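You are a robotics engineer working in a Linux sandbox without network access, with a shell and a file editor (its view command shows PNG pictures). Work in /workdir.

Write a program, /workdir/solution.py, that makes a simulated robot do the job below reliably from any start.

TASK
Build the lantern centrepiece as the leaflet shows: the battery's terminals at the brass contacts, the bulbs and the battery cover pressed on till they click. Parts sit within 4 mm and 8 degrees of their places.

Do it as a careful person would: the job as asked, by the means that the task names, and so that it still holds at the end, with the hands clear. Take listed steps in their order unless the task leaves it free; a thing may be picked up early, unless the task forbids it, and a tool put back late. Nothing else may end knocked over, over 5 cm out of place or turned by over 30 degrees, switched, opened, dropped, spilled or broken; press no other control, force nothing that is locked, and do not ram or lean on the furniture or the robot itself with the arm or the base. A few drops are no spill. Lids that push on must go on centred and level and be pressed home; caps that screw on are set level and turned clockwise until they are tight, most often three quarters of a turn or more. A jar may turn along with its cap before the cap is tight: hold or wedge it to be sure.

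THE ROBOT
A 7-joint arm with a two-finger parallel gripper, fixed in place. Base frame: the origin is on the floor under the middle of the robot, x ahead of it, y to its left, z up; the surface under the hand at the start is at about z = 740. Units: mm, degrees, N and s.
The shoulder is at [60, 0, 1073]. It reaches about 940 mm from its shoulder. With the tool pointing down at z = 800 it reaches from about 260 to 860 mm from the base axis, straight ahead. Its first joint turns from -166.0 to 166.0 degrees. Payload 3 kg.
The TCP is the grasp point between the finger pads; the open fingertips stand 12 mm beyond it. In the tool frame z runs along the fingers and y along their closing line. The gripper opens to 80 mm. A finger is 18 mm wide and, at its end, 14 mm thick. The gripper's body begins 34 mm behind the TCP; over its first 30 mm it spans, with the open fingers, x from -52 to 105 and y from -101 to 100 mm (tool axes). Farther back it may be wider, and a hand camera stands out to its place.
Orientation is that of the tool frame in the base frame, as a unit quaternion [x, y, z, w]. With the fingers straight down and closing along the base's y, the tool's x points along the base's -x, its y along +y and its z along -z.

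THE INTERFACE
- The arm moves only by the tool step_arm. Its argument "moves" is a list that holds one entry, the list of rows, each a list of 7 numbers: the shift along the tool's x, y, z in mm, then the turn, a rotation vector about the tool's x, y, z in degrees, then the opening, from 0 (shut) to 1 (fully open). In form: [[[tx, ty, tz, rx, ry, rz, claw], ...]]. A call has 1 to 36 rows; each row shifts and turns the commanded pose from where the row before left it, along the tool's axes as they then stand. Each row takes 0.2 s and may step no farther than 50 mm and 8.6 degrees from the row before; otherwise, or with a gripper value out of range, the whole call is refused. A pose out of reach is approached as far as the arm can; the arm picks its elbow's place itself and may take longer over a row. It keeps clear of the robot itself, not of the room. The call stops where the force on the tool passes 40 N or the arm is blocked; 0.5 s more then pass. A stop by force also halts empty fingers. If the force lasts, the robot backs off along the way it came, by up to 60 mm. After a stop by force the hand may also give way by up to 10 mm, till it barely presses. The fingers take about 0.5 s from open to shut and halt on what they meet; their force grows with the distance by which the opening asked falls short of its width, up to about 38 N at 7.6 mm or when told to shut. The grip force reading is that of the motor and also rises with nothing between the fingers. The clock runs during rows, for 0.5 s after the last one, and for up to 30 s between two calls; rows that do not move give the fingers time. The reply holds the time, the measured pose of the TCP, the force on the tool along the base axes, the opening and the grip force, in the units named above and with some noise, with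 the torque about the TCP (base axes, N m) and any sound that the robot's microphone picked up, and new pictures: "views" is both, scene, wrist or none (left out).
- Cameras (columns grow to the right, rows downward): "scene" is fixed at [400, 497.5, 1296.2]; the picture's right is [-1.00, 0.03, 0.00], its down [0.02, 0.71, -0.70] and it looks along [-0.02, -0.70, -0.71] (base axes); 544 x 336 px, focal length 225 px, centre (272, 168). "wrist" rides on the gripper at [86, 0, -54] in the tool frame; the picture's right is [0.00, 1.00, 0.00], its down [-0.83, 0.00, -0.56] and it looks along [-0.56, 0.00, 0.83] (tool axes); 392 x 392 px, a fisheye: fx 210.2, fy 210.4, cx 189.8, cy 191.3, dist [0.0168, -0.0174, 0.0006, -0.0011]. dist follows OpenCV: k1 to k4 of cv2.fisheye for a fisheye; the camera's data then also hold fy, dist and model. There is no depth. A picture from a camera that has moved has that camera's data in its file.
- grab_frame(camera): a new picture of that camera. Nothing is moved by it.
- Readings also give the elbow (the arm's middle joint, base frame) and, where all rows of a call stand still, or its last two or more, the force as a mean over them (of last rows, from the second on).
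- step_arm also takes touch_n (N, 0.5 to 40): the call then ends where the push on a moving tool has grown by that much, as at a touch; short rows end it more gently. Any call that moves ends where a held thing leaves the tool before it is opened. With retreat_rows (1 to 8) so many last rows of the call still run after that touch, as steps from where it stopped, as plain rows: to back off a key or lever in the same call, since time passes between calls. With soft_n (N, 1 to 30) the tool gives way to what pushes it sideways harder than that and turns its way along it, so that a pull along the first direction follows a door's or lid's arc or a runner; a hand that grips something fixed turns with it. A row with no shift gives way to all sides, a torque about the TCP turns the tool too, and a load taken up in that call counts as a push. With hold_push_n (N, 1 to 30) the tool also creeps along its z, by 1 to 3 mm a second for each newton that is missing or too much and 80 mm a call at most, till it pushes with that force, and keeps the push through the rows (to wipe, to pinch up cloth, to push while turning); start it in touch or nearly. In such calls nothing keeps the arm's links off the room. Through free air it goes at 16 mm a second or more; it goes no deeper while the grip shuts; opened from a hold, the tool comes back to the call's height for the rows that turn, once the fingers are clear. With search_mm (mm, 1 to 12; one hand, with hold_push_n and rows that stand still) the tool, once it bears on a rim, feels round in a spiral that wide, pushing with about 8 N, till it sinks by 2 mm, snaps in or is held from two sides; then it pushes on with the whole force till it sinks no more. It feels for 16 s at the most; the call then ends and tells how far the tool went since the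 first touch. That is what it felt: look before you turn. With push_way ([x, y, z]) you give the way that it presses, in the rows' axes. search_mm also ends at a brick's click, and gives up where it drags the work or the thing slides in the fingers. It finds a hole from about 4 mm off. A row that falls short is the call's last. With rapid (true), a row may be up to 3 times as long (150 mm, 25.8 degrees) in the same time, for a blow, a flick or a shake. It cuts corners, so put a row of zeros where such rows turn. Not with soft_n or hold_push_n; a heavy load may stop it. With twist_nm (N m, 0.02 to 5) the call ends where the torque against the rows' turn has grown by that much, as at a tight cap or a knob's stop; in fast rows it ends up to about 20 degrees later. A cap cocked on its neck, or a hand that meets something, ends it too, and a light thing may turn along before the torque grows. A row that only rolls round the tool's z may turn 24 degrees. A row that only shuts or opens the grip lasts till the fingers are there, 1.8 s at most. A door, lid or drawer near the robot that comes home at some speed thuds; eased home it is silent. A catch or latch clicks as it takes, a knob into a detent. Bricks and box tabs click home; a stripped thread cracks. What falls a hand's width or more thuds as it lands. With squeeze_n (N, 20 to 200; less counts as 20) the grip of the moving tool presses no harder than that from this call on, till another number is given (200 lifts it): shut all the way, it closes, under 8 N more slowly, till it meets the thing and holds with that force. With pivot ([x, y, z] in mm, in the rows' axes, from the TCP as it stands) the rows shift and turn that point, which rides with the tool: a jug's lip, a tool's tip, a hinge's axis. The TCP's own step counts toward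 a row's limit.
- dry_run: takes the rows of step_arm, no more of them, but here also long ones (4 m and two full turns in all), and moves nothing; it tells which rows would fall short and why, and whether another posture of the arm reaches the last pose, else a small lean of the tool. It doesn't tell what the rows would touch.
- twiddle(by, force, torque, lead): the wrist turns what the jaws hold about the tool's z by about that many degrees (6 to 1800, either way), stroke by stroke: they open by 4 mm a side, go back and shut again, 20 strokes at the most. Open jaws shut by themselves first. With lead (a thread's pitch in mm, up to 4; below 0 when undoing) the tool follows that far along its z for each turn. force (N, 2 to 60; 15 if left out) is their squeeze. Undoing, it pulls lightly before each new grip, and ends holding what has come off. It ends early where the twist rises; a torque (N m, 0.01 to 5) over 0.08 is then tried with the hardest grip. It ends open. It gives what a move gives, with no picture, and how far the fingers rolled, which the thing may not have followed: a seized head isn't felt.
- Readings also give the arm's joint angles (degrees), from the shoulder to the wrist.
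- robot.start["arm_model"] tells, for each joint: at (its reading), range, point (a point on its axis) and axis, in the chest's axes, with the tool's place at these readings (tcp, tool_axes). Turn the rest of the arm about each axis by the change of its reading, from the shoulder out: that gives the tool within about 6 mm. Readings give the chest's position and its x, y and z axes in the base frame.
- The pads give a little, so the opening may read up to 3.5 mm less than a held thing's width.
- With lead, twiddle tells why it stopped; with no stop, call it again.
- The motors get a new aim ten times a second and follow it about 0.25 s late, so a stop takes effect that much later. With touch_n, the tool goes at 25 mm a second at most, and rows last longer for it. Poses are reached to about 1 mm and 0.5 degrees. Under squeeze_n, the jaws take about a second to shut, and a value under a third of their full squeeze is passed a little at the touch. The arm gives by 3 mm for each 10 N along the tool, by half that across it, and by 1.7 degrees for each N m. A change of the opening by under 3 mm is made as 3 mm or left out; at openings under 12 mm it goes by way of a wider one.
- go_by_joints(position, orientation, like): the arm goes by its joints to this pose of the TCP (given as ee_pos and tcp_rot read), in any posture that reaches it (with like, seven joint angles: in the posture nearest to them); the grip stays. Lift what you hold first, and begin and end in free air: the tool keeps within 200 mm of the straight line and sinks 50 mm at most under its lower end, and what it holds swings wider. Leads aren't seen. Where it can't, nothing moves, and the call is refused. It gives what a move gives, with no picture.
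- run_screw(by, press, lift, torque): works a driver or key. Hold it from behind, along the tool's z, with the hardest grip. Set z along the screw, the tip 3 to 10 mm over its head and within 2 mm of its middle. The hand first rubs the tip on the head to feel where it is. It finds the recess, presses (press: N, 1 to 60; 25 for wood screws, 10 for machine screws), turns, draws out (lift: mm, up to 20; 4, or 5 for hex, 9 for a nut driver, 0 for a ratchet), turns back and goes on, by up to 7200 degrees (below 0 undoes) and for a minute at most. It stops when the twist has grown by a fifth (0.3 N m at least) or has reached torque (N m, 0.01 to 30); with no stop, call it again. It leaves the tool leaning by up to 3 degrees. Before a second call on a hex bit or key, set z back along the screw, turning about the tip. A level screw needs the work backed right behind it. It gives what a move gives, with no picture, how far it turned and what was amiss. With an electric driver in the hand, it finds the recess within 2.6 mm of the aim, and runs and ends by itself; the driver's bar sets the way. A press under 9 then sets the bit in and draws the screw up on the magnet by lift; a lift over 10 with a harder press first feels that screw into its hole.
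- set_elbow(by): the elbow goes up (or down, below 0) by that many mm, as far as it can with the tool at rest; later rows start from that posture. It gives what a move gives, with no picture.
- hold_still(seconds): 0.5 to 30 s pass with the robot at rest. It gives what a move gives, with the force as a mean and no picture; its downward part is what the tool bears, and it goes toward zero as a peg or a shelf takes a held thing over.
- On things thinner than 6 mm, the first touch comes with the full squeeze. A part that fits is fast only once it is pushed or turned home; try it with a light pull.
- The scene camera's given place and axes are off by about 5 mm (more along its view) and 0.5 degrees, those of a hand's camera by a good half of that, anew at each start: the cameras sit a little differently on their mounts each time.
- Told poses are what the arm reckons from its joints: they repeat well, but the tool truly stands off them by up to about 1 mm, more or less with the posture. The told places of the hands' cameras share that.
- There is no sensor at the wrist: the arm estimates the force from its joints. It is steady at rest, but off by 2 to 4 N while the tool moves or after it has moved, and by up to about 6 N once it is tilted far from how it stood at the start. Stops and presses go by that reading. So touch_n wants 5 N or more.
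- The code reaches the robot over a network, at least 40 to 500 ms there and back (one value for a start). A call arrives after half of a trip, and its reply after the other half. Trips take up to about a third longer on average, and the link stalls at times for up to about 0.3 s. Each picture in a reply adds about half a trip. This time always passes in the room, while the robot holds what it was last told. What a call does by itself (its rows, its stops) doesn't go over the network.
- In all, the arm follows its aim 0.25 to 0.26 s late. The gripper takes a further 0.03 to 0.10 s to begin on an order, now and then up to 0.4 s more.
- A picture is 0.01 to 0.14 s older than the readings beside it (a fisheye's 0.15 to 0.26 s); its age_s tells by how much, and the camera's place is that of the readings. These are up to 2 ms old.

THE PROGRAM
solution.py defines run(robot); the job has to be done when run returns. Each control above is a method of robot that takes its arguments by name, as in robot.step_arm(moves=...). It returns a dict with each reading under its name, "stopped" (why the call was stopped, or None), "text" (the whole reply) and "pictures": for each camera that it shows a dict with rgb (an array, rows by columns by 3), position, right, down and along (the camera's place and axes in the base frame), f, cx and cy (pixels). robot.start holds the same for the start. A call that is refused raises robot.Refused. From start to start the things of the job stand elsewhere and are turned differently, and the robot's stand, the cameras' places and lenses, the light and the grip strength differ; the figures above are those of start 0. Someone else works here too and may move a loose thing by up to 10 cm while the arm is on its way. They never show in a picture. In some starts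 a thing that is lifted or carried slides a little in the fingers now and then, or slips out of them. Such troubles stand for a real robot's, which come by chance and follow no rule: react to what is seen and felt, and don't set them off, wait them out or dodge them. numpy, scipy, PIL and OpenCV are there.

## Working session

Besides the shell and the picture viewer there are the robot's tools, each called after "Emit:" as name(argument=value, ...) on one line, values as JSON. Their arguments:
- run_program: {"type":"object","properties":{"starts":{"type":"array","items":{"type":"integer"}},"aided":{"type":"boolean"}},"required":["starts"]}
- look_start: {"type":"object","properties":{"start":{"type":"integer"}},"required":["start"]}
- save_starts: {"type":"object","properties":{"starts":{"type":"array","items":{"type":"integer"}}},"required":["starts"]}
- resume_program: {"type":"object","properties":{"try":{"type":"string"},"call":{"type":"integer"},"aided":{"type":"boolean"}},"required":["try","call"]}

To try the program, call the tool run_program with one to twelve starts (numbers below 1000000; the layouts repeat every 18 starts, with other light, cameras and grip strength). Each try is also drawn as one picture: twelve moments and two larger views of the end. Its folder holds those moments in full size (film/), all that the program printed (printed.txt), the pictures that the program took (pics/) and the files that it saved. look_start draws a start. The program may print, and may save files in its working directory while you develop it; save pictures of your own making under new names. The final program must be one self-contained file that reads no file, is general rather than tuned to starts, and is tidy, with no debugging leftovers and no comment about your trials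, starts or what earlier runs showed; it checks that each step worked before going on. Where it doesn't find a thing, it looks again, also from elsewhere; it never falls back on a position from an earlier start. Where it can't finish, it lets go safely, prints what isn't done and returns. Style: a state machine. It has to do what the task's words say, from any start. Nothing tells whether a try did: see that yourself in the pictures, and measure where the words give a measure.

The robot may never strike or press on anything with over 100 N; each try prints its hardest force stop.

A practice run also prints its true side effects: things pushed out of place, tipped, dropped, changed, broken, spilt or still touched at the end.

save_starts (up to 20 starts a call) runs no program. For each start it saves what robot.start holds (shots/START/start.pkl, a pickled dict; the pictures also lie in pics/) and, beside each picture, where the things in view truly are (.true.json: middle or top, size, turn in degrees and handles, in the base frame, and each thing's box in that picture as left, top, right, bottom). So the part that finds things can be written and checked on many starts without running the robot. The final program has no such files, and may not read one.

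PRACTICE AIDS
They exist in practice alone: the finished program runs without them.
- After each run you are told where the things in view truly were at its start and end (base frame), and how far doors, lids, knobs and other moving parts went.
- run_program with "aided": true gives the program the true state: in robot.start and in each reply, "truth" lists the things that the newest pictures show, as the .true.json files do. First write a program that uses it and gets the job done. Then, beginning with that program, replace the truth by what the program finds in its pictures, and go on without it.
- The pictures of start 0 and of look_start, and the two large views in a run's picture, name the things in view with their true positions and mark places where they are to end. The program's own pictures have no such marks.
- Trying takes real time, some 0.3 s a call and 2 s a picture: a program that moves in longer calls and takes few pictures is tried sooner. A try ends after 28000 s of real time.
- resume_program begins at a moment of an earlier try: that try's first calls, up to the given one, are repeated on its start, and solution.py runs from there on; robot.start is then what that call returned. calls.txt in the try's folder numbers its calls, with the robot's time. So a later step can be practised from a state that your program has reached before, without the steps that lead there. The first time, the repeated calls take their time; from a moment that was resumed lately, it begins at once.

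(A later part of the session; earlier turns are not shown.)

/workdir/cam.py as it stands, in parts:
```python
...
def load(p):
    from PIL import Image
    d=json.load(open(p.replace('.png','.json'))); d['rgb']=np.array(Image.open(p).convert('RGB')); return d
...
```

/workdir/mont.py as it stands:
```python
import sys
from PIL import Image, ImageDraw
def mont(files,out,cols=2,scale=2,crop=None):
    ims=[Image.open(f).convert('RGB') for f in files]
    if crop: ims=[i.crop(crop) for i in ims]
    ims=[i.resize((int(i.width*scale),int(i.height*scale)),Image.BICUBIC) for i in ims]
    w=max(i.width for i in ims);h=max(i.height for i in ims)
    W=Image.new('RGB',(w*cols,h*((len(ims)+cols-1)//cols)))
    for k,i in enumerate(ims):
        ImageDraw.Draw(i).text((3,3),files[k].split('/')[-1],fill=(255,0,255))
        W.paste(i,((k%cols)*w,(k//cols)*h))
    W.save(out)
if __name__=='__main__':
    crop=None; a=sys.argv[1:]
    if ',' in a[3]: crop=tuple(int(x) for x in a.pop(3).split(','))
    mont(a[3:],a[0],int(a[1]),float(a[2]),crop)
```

View /workdir/v/a.png

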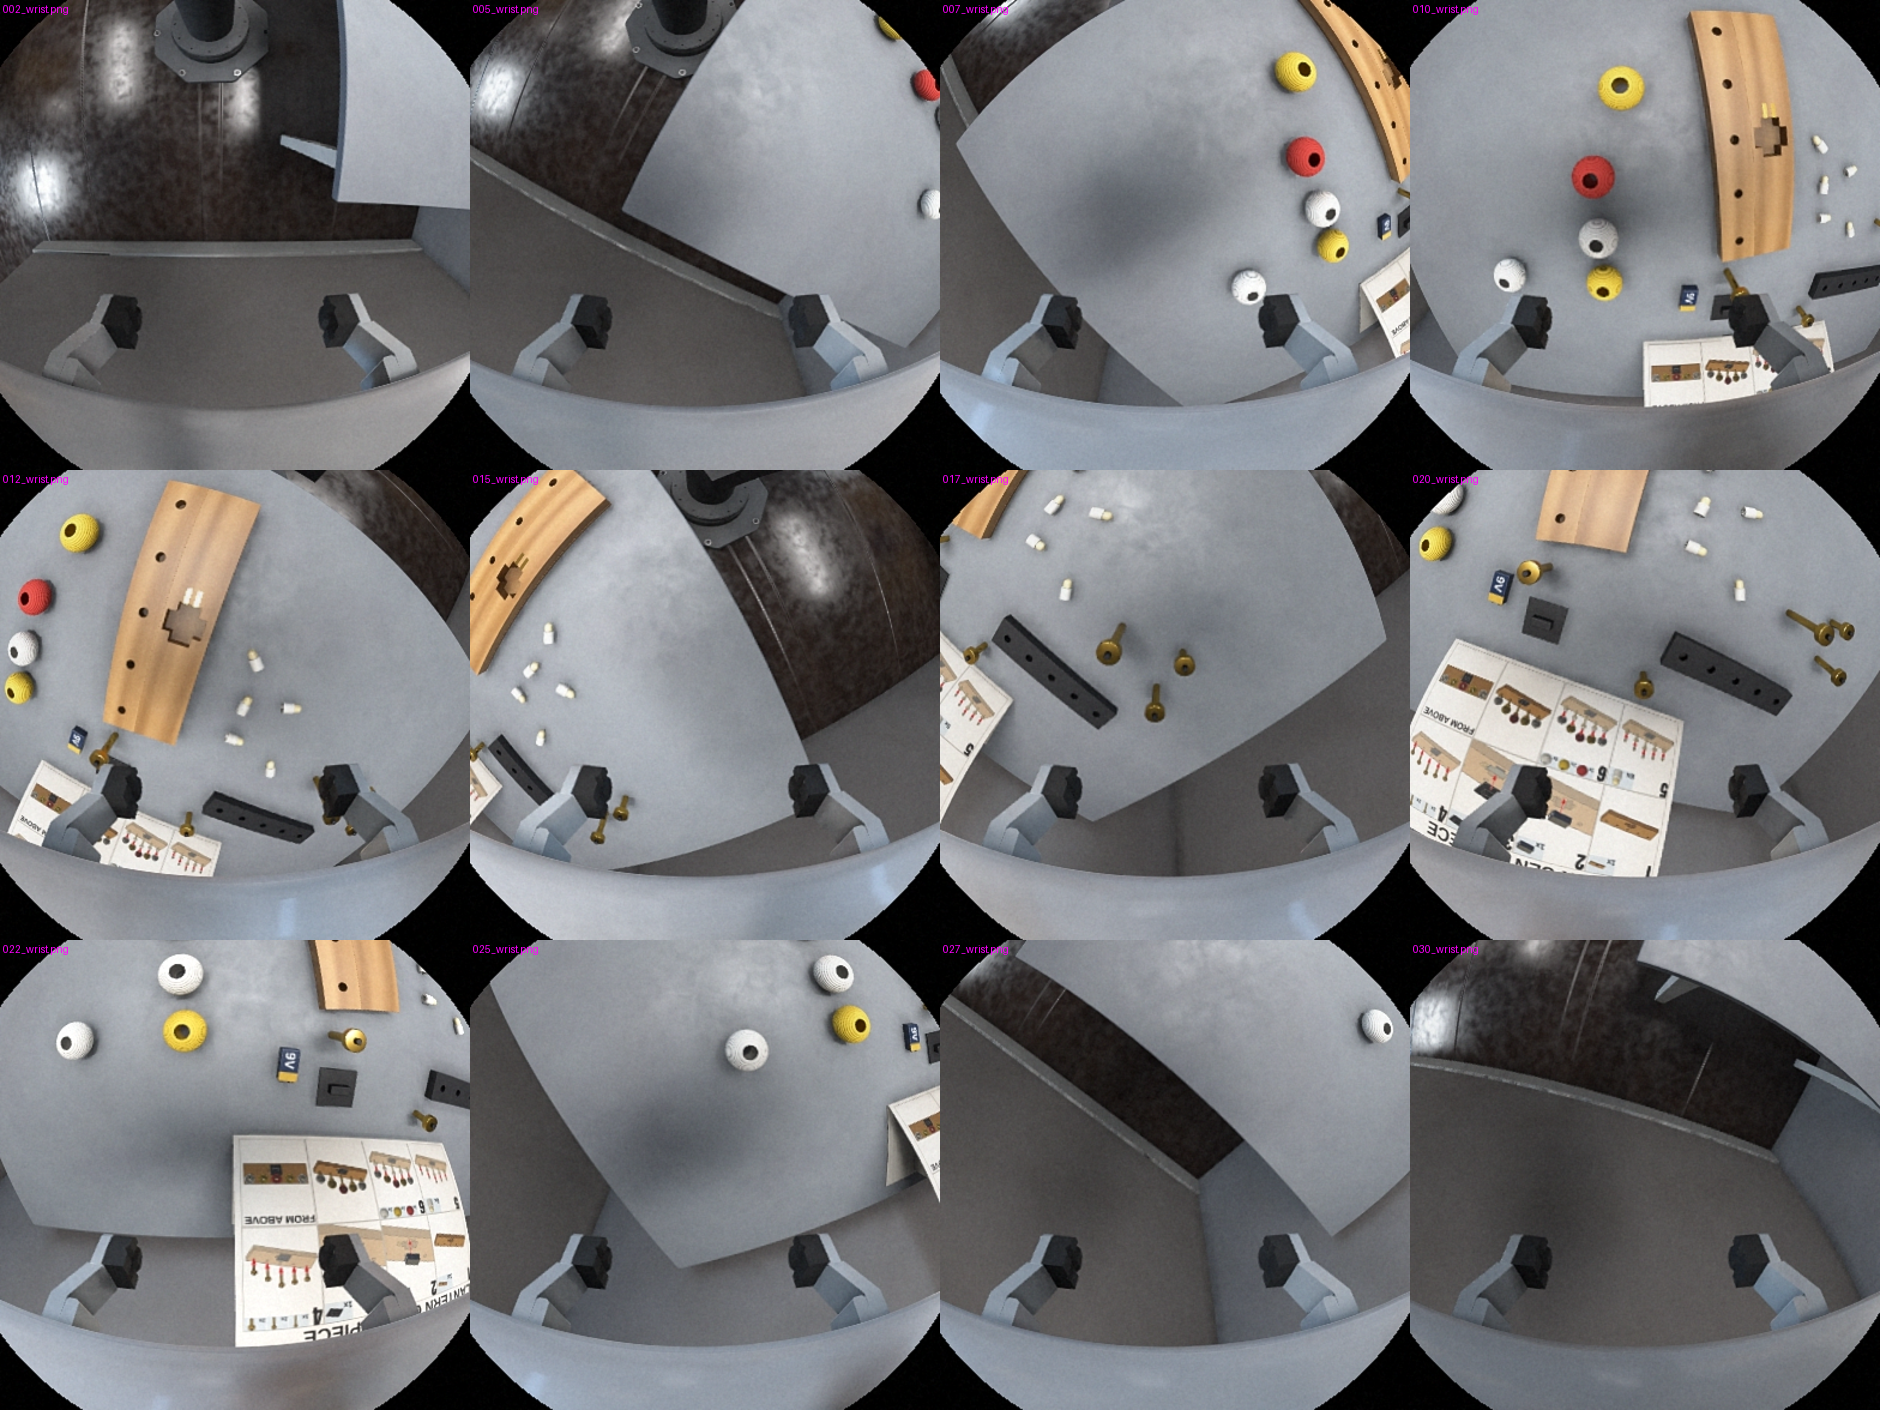

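```bash
cd /workdir && ls runs/003_start0/pics | grep png; python3 - <<'E'
from PIL import Image
ims=[Image.open(f'runs/003_start0/pics/{k}_wrist.png').convert('RGB').rotate(180).resize((940,940),Image.LANCZOS) for k in ('011','013')]
W=Image.new('RGB',(1880,940))
for i,m in enumerate(ims): W.paste(m,(940*i,0))
W.save('v/a.png')
E
cat runs/009_start24/pics/002_wrist.json; python3 -c "
import json,glob
for s in range(18,36):
    d=json.load(open(glob.glob('runs/00*_start%d/data.json'%s)[0]));print(s,len(d['truth']),[(t['name'][:9],t['centre'],t['yaw'],t['size']) for t in d['truth'] if t['name'] in ('leaflet','stem holder','battery cover')])"
```

```text
000_scene.png
000_wrist.png
003_wrist.png
006_wrist.png
008_wrist.png
011_wrist.png
013_wrist.png
016_wrist.png
018_wrist.png
022_wrist.png
024_wrist.png
027_wrist.png
029_wrist.png
031_wrist.png
034_wrist.png
036_wrist.png
038_wrist.png
041_wrist.png
043_wrist.png
048_wrist.png
053_wrist.png
{"position": [59.5, -394.6, 1067.3], "right": [1.0, 0.0012, 0.0032], "down": [-0.0003, -0.9123, 0.4095], "along": [0.0034, -0.4095, -0.9123], "f": 210.2, "cx": 189.8, "cy": 191.3, "fy": 210.4, "dist": [0.0168, -0.0174, 0.0006, -0.0011], "model": "fisheye", "age_s": 0.16}18 20 [('battery c', [716.0, 75.0, 750.0], -97.0, [60.0, 58.0, 20.0]), ('leaflet', [922.0, -36.0, 873.0], -88.0, [420.0, 193.0, 265.0]), ('stem hold', [720.0, 260.0, 750.0], -90.0, [240.0, 50.0, 20.0])]
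19 17 [('battery c', [715.0, 91.0, 750.0], -155.0, [60.0, 58.0, 20.0])]
20 18 [('battery c', [744.0, 191.0, 750.0], 83.0, [60.0, 58.0, 20.0])]
21 18 [('battery c', [839.0, 279.0, 750.0], 35.0, [60.0, 58.0, 20.0])]
22 19 [('battery c', [711.0, 205.0, 750.0], 105.0, [60.0, 58.0, 20.0]), ('leaflet', [935.0, 211.0, 873.0], -90.0, [420.0, 193.0, 265.0])]
23 17 []
24 18 [('battery c', [752.0, 160.0, 750.0], -89.0, [60.0, 58.0, 20.0])]
25 18 [('battery c', [780.0, 178.0, 750.0], 77.0, [60.0, 58.0, 20.0]), ('stem hold', [770.0, 410.0, 750.0], -90.0, [240.0, 50.0, 20.0])]
26 19 [('battery c', [759.0, 220.0, 750.0], 88.0, [60.0, 58.0, 20.0]), ('stem hold', [720.0, 460.0, 750.0], -90.0, [240.0, 50.0, 20.0])]
27 18 [('battery c', [671.0, -3.0, 750.0], 84.0, [60.0, 58.0, 20.0])]
28 18 [('battery c', [769.0, 163.0, 750.0], -25.0, [60.0, 58.0, 20.0])]
29 19 [('battery c', [779.0, 167.0, 750.0], -106.0, [60.0, 58.0, 20.0]), ('stem hold', [720.0, 360.0, 750.0], -90.0, [240.0, 50.0, 20.0])]
30 19 [('battery c', [731.0, 106.0, 750.0], -154.0, [60.0, 58.0, 20.0]), ('leaflet', [910.0, 92.0, 873.0], -88.0, [420.0, 193.0, 265.0])]
31 20 [('battery c', [708.0, 185.0, 750.0], 101.0, [60.0, 58.0, 20.0]), ('leaflet', [938.0, 168.0, 873.0], -93.0, [420.0, 193.0, 265.0]), ('stem hold', [770.0, 510.0, 750.0], -90.0, [240.0, 50.0, 20.0])]
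32 16 []
33 19 [('battery c', [729.0, 233.0, 750.0], -63.0, [60.0, 58.0, 20.0]), ('stem hold', [770.0, 410.0, 750.0], -90.0, [240.0, 50.0, 20.0])]
34 18 [('battery c', [741.0, 210.0, 750.0], 84.0, [60.0, 58.0, 20.0])]
35 16 []
```

View /workdir/v/a.png

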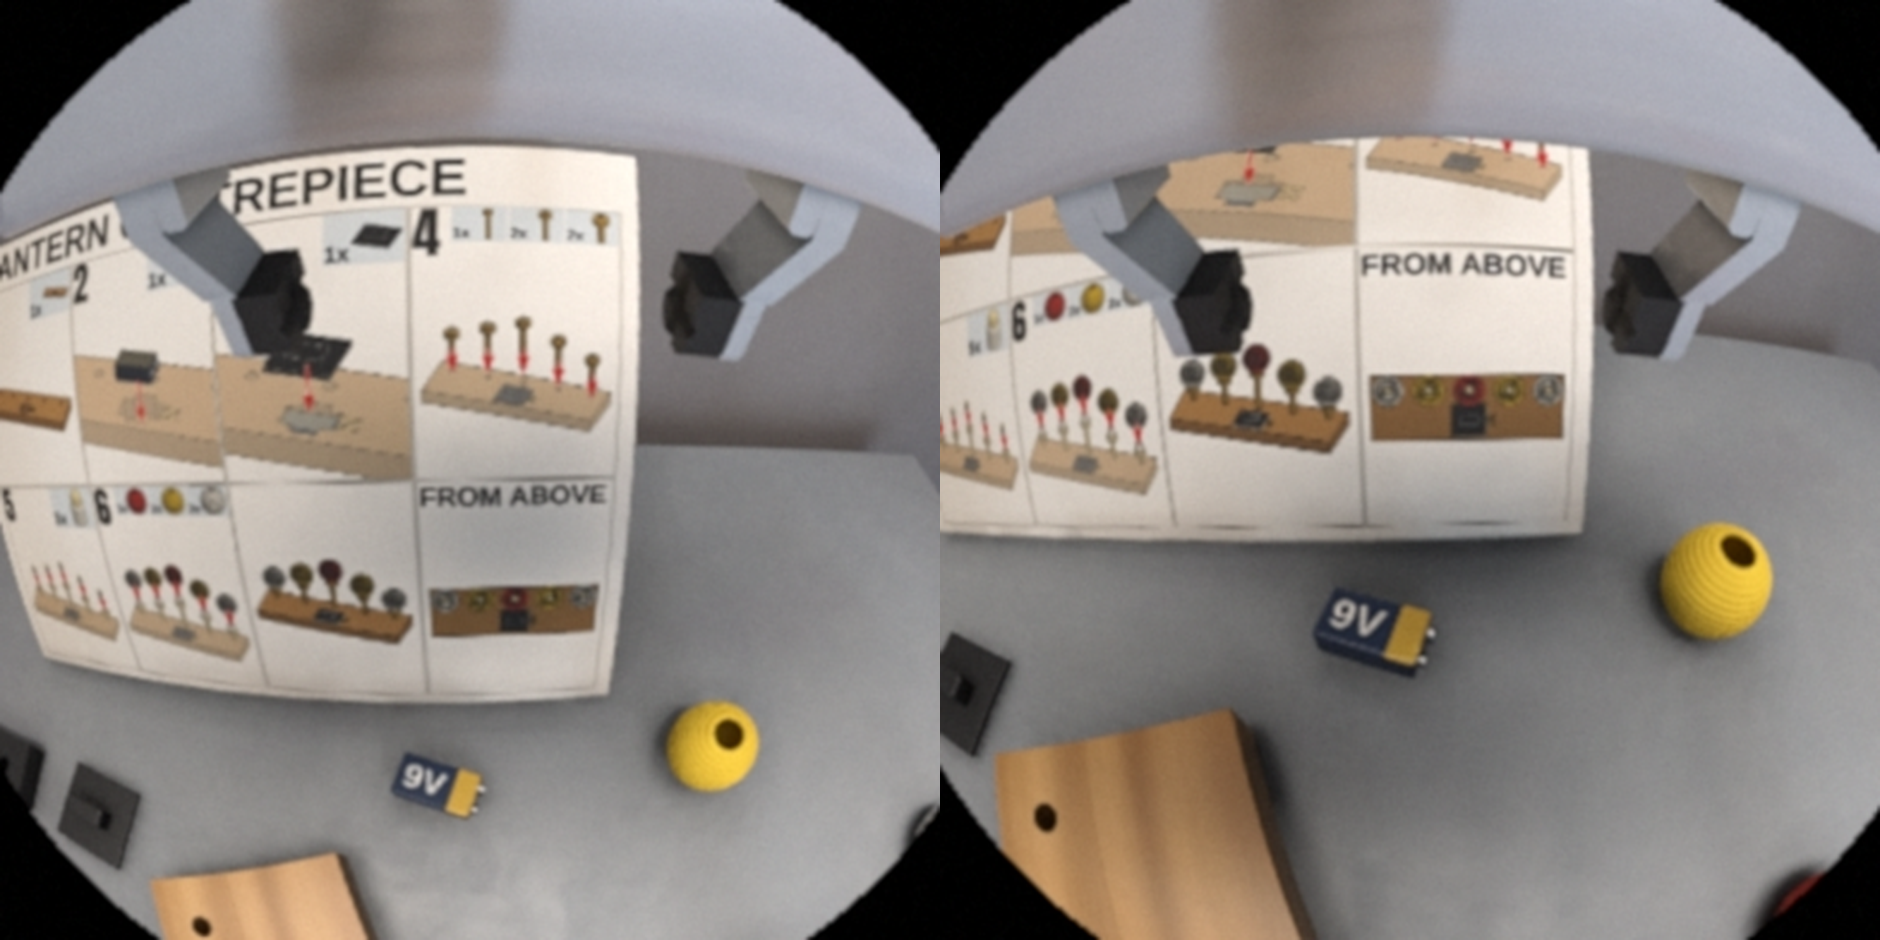

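```bash
cd /workdir && cat > t0.py <<'E'
from cam import *
import glob,pickle
from PIL import Image
from scipy.spatial.transform import Rotation as Rot
np.set_printoptions(suppress=True,precision=3,linewidth=200)
for s in (0,3,7,12):
    st=pickle.load(open(f'shots/{s}/start.pkl','rb')); c=st['pictures']['wrist']; R=Rot.from_quat(st['tcp_rot']).as_matrix()
    print(st['tcp_rot'],R.T@(np.array(c['position'])-st['ee_pos']),(np.array([c['right'],c['down'],c['along']])@R).ravel())
print(st['arm_model'])
T=[]
for s in range(18,36):
    d=glob.glob('runs/00*_start%d'%s)[0]; F=sorted(glob.glob(d+'/pics/*wrist.png'))
    best=None
    for f in F[7:13]:
        im=np.array(Image.open(f).convert('RGB')).astype(float)
        m=((im[...,0]>170)&(im[...,0]>im[...,2]-5))[100:330,100:300].sum()
        if best is None or m>best[0]: best=(m,f)
    T.append(np.array(Image.open(best[1]).convert('RGB'))[120:300,40:350][::-1,::-1])
Image.fromarray(np.vstack([np.hstack(T[i:i+6]) for i in (0,6,12)])).save('v/a.png')
A=[]
for s,k in ((24,3),(21,4),(30,3)):
    d=glob.glob('runs/00*_start%d'%s)[0]; F=sorted(glob.glob(d+'/pics/*wrist.png'))
    im=np.median([np.array(Image.open(f).convert('RGB')) for f in F[2:]],0).astype(np.uint8)
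    im=(255*(im/255.)**.6).astype(np.uint8)
    A.append(np.hstack([cv2.resize(im[232:332,a:a+110],None,fx=8,fy=8,interpolation=cv2.INTER_CUBIC) for a in (20,250)]))
Image.fromarray(np.vstack(A[:2])).save('v/b.png')
E
python3 t0.py
```

```text
[0.0, 1.0, 0.0, 0.0] [ 86.1   0.2 -53.3] [-0.     1.    -0.001 -0.827 -0.001 -0.562 -0.562  0.001  0.827]
[0.0, 1.0, -0.001, -0.001] [ 86.407  -0.107 -53.527] [ 0.     1.    -0.002 -0.827 -0.001 -0.563 -0.563  0.002  0.827]
[0.001, 1.0, 0.001, 0.0] [ 86.5     0.033 -52.9  ] [ 0.002  1.     0.002 -0.826  0.003 -0.564 -0.564 -0.001  0.826]
[0.0, 1.0, 0.0, 0.0] [ 86.1   0.  -53.5] [ 0.     1.    -0.001 -0.827 -0.    -0.562 -0.562  0.001  0.827]
{'at': [14.56, -35.9, 0.34, 150.88, 0.2, 65.06, 14.71], 'range': [[-164.0, 164.0], [-99.0, 99.0], [-164.0, 164.0], [6.0, 174.0], [-164.0, 164.0], [-33.0, 179.0], [-209.0, 119.0]], 'point': [[60.0, 0.0, 0.0], [60.0, 0.0, 0.0], [-119.3, -46.6, 256.0], [-54.8, -29.3, 304.4], [315.5, 68.4, 217.0], [315.5, 68.4, 217.0], [400.5, 90.8, 109.9]], 'axis': [[0.0, 0.0, 1.0], [-0.2513, 0.9679, 0.0], [-0.5675, -0.1474, 0.8101], [-0.256, 0.9667, -0.0035], [0.8766, 0.2306, -0.4224], [-0.2545, 0.9671, -0.0002], [-0.0007, -0.0004, -1.0]], 'slides': [False, False, False, False, False, False, False], 'tcp': [400.4, 90.7, 9.9], 'tool_axes': [[-1.0, -0.0007, 0.0007], [-0.0007, 1.0, -0.0004], [-0.0007, -0.0004, -1.0]]}
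```

View /workdir/v/a.png

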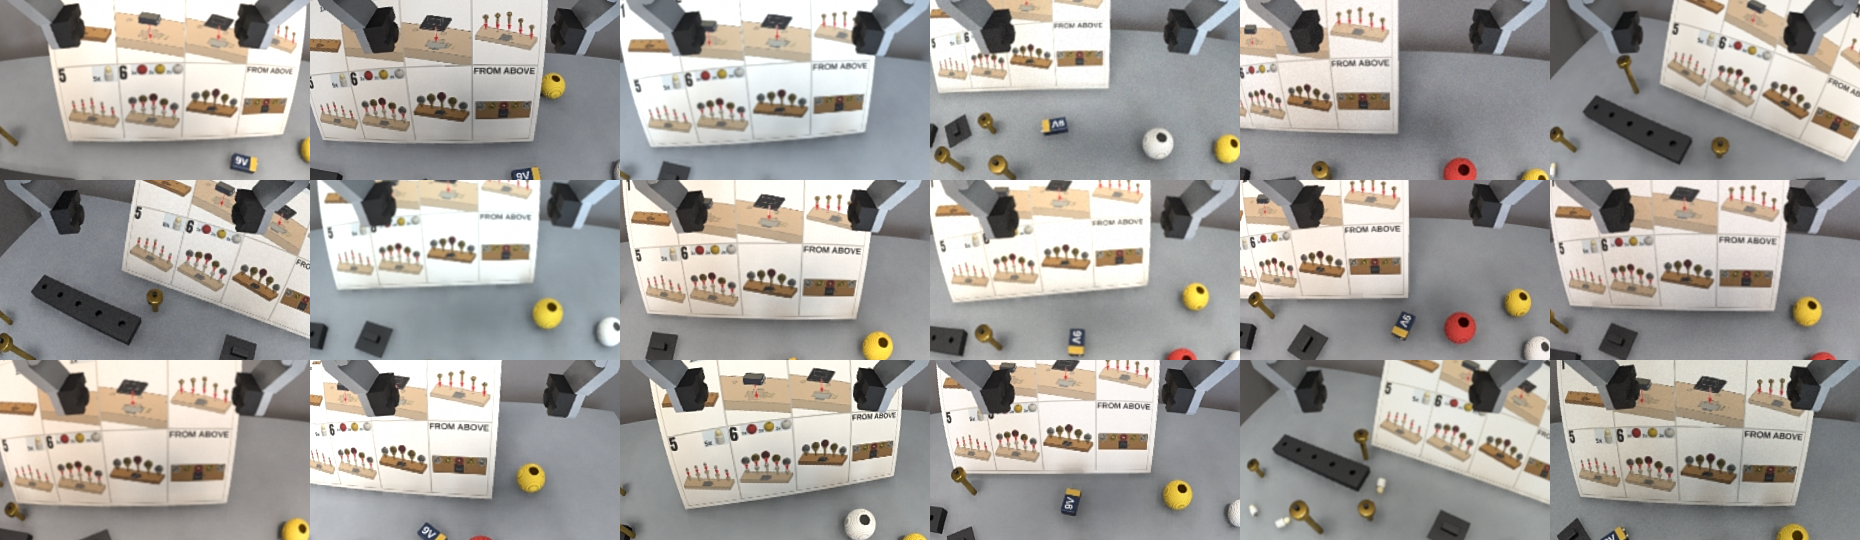

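View /workdir/v/b.png

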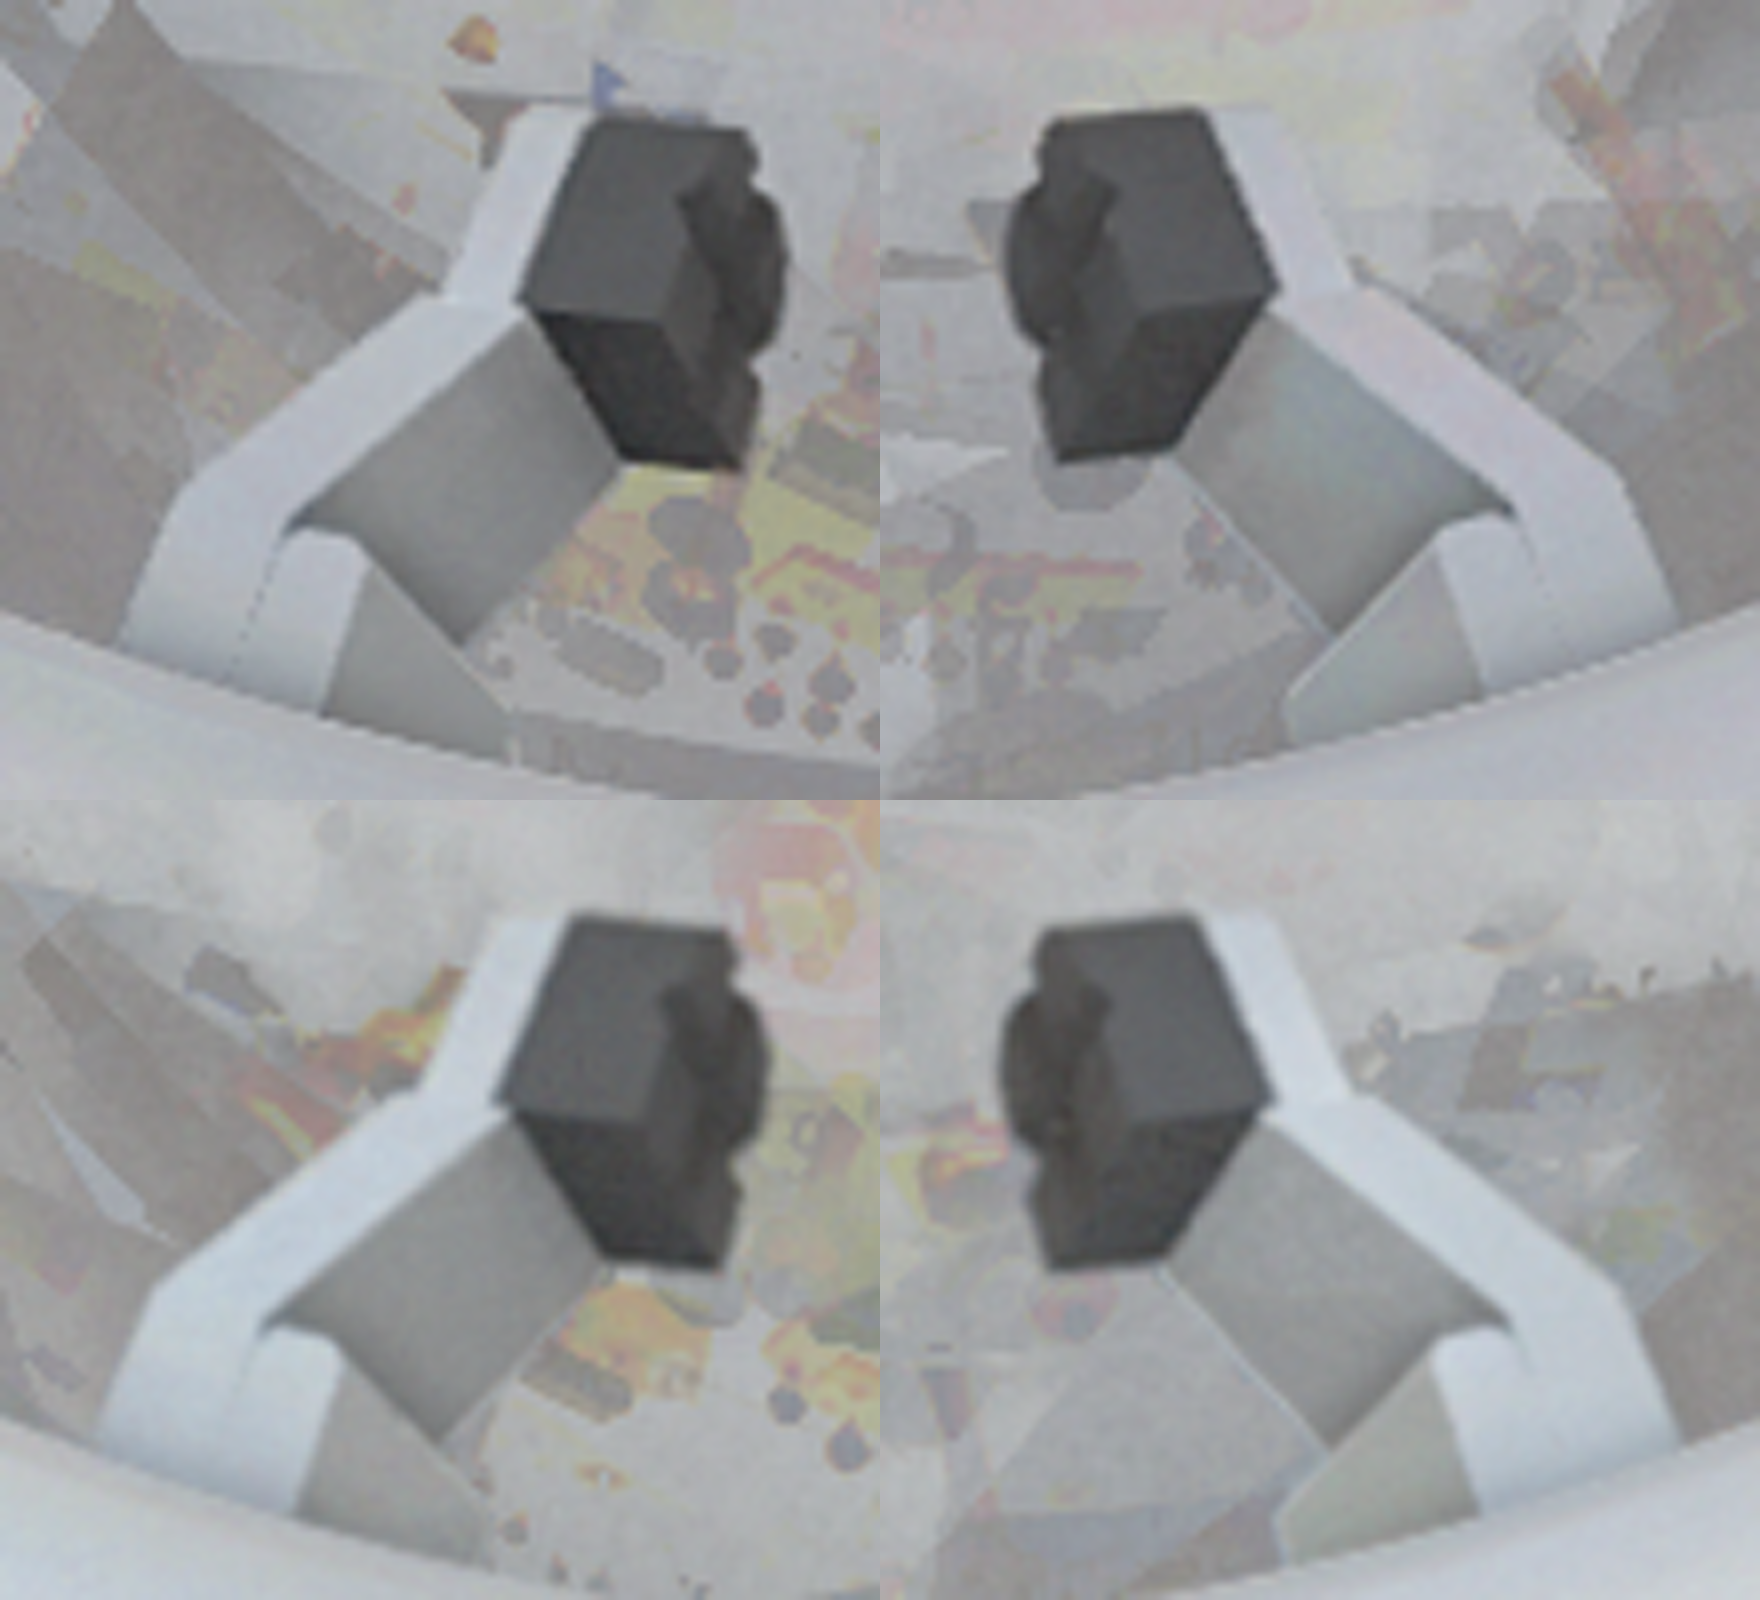

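```bash
cd /workdir && cat > t0.py <<'E'
from cam import *
import glob,pickle
from scipy.spatial.transform import Rotation as Rot
np.set_printoptions(suppress=True,precision=3,linewidth=200)
for s in (18,21,25,30):
    d=glob.glob('runs/00*_start%d'%s)[0]; F=sorted(glob.glob(d+'/pics/*wrist.png'))[1:]; L=json.load(open(d+'/data.json'))['log']; o=[]
    for f,l in zip(F,L):
        c=load(f); R=Rot.from_quat(l['q']).as_matrix(); A=np.array([c['right'],c['down'],c['along']]).T
        o.append([*(R.T@(np.array(c['position'])-l['p'])),*Rot.from_matrix(R.T@A).as_euler('YXZ',degrees=True),l['gap']])
    print(np.mean(o,0),np.std(o,0))
E
python3 t0.py; ls runs/006_start0/pics runs/007_start0/pics | grep png | tr '\n' ' '; python3 mont.py v/a.png 6 1.15 60,60,330,320 $(ls runs/006_start0/pics/*wrist.png | tail -n +2 | head -12) $(ls runs/007_start0/pics/*wrist.png | tail -n +2| head -18)
```

```text
[ 86.003  -0.065 -52.972 -34.2     0.088  90.054  80.   ] [0.414 0.232 0.333 0.107 0.079 0.081 0.   ]
[ 86.155   0.109 -53.148 -34.163  -0.034  89.95   80.   ] [0.222 0.334 0.4   0.129 0.088 0.07  0.   ]
[ 86.24    0.097 -53.419 -34.248  -0.004  89.932  79.9  ] [0.176 0.25  0.122 0.071 0.088 0.073 0.   ]
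[ 86.27    0.143 -53.294 -34.231   0.019  89.93   80.   ] [0.256 0.287 0.173 0.037 0.054 0.103 0.   ]
000_scene.png 000_wrist.png 028_wrist.png 032_wrist.png 034_wrist.png 039_wrist.png 042_wrist.png 047_wrist.png 059_wrist.png 062_wrist.png 065_wrist.png 069_scene.png 070_wrist.png 076_wrist.png 093_wrist.png 000_scene.png 000_wrist.png 025_wrist.png 028_wrist.png 031_wrist.png 036_wrist.png 039_wrist.png 042_wrist.png 045_wrist.png 052_wrist.png 054_wrist.png 056_wrist.png 059_wrist.png 064_wrist.png 066_wrist.png 069_wrist.png 072_wrist.png 075_wrist.png 082_wrist.png 084_wrist.png 086_wrist.png 091_wrist.png 094_wrist.png 097_wrist.png 
```

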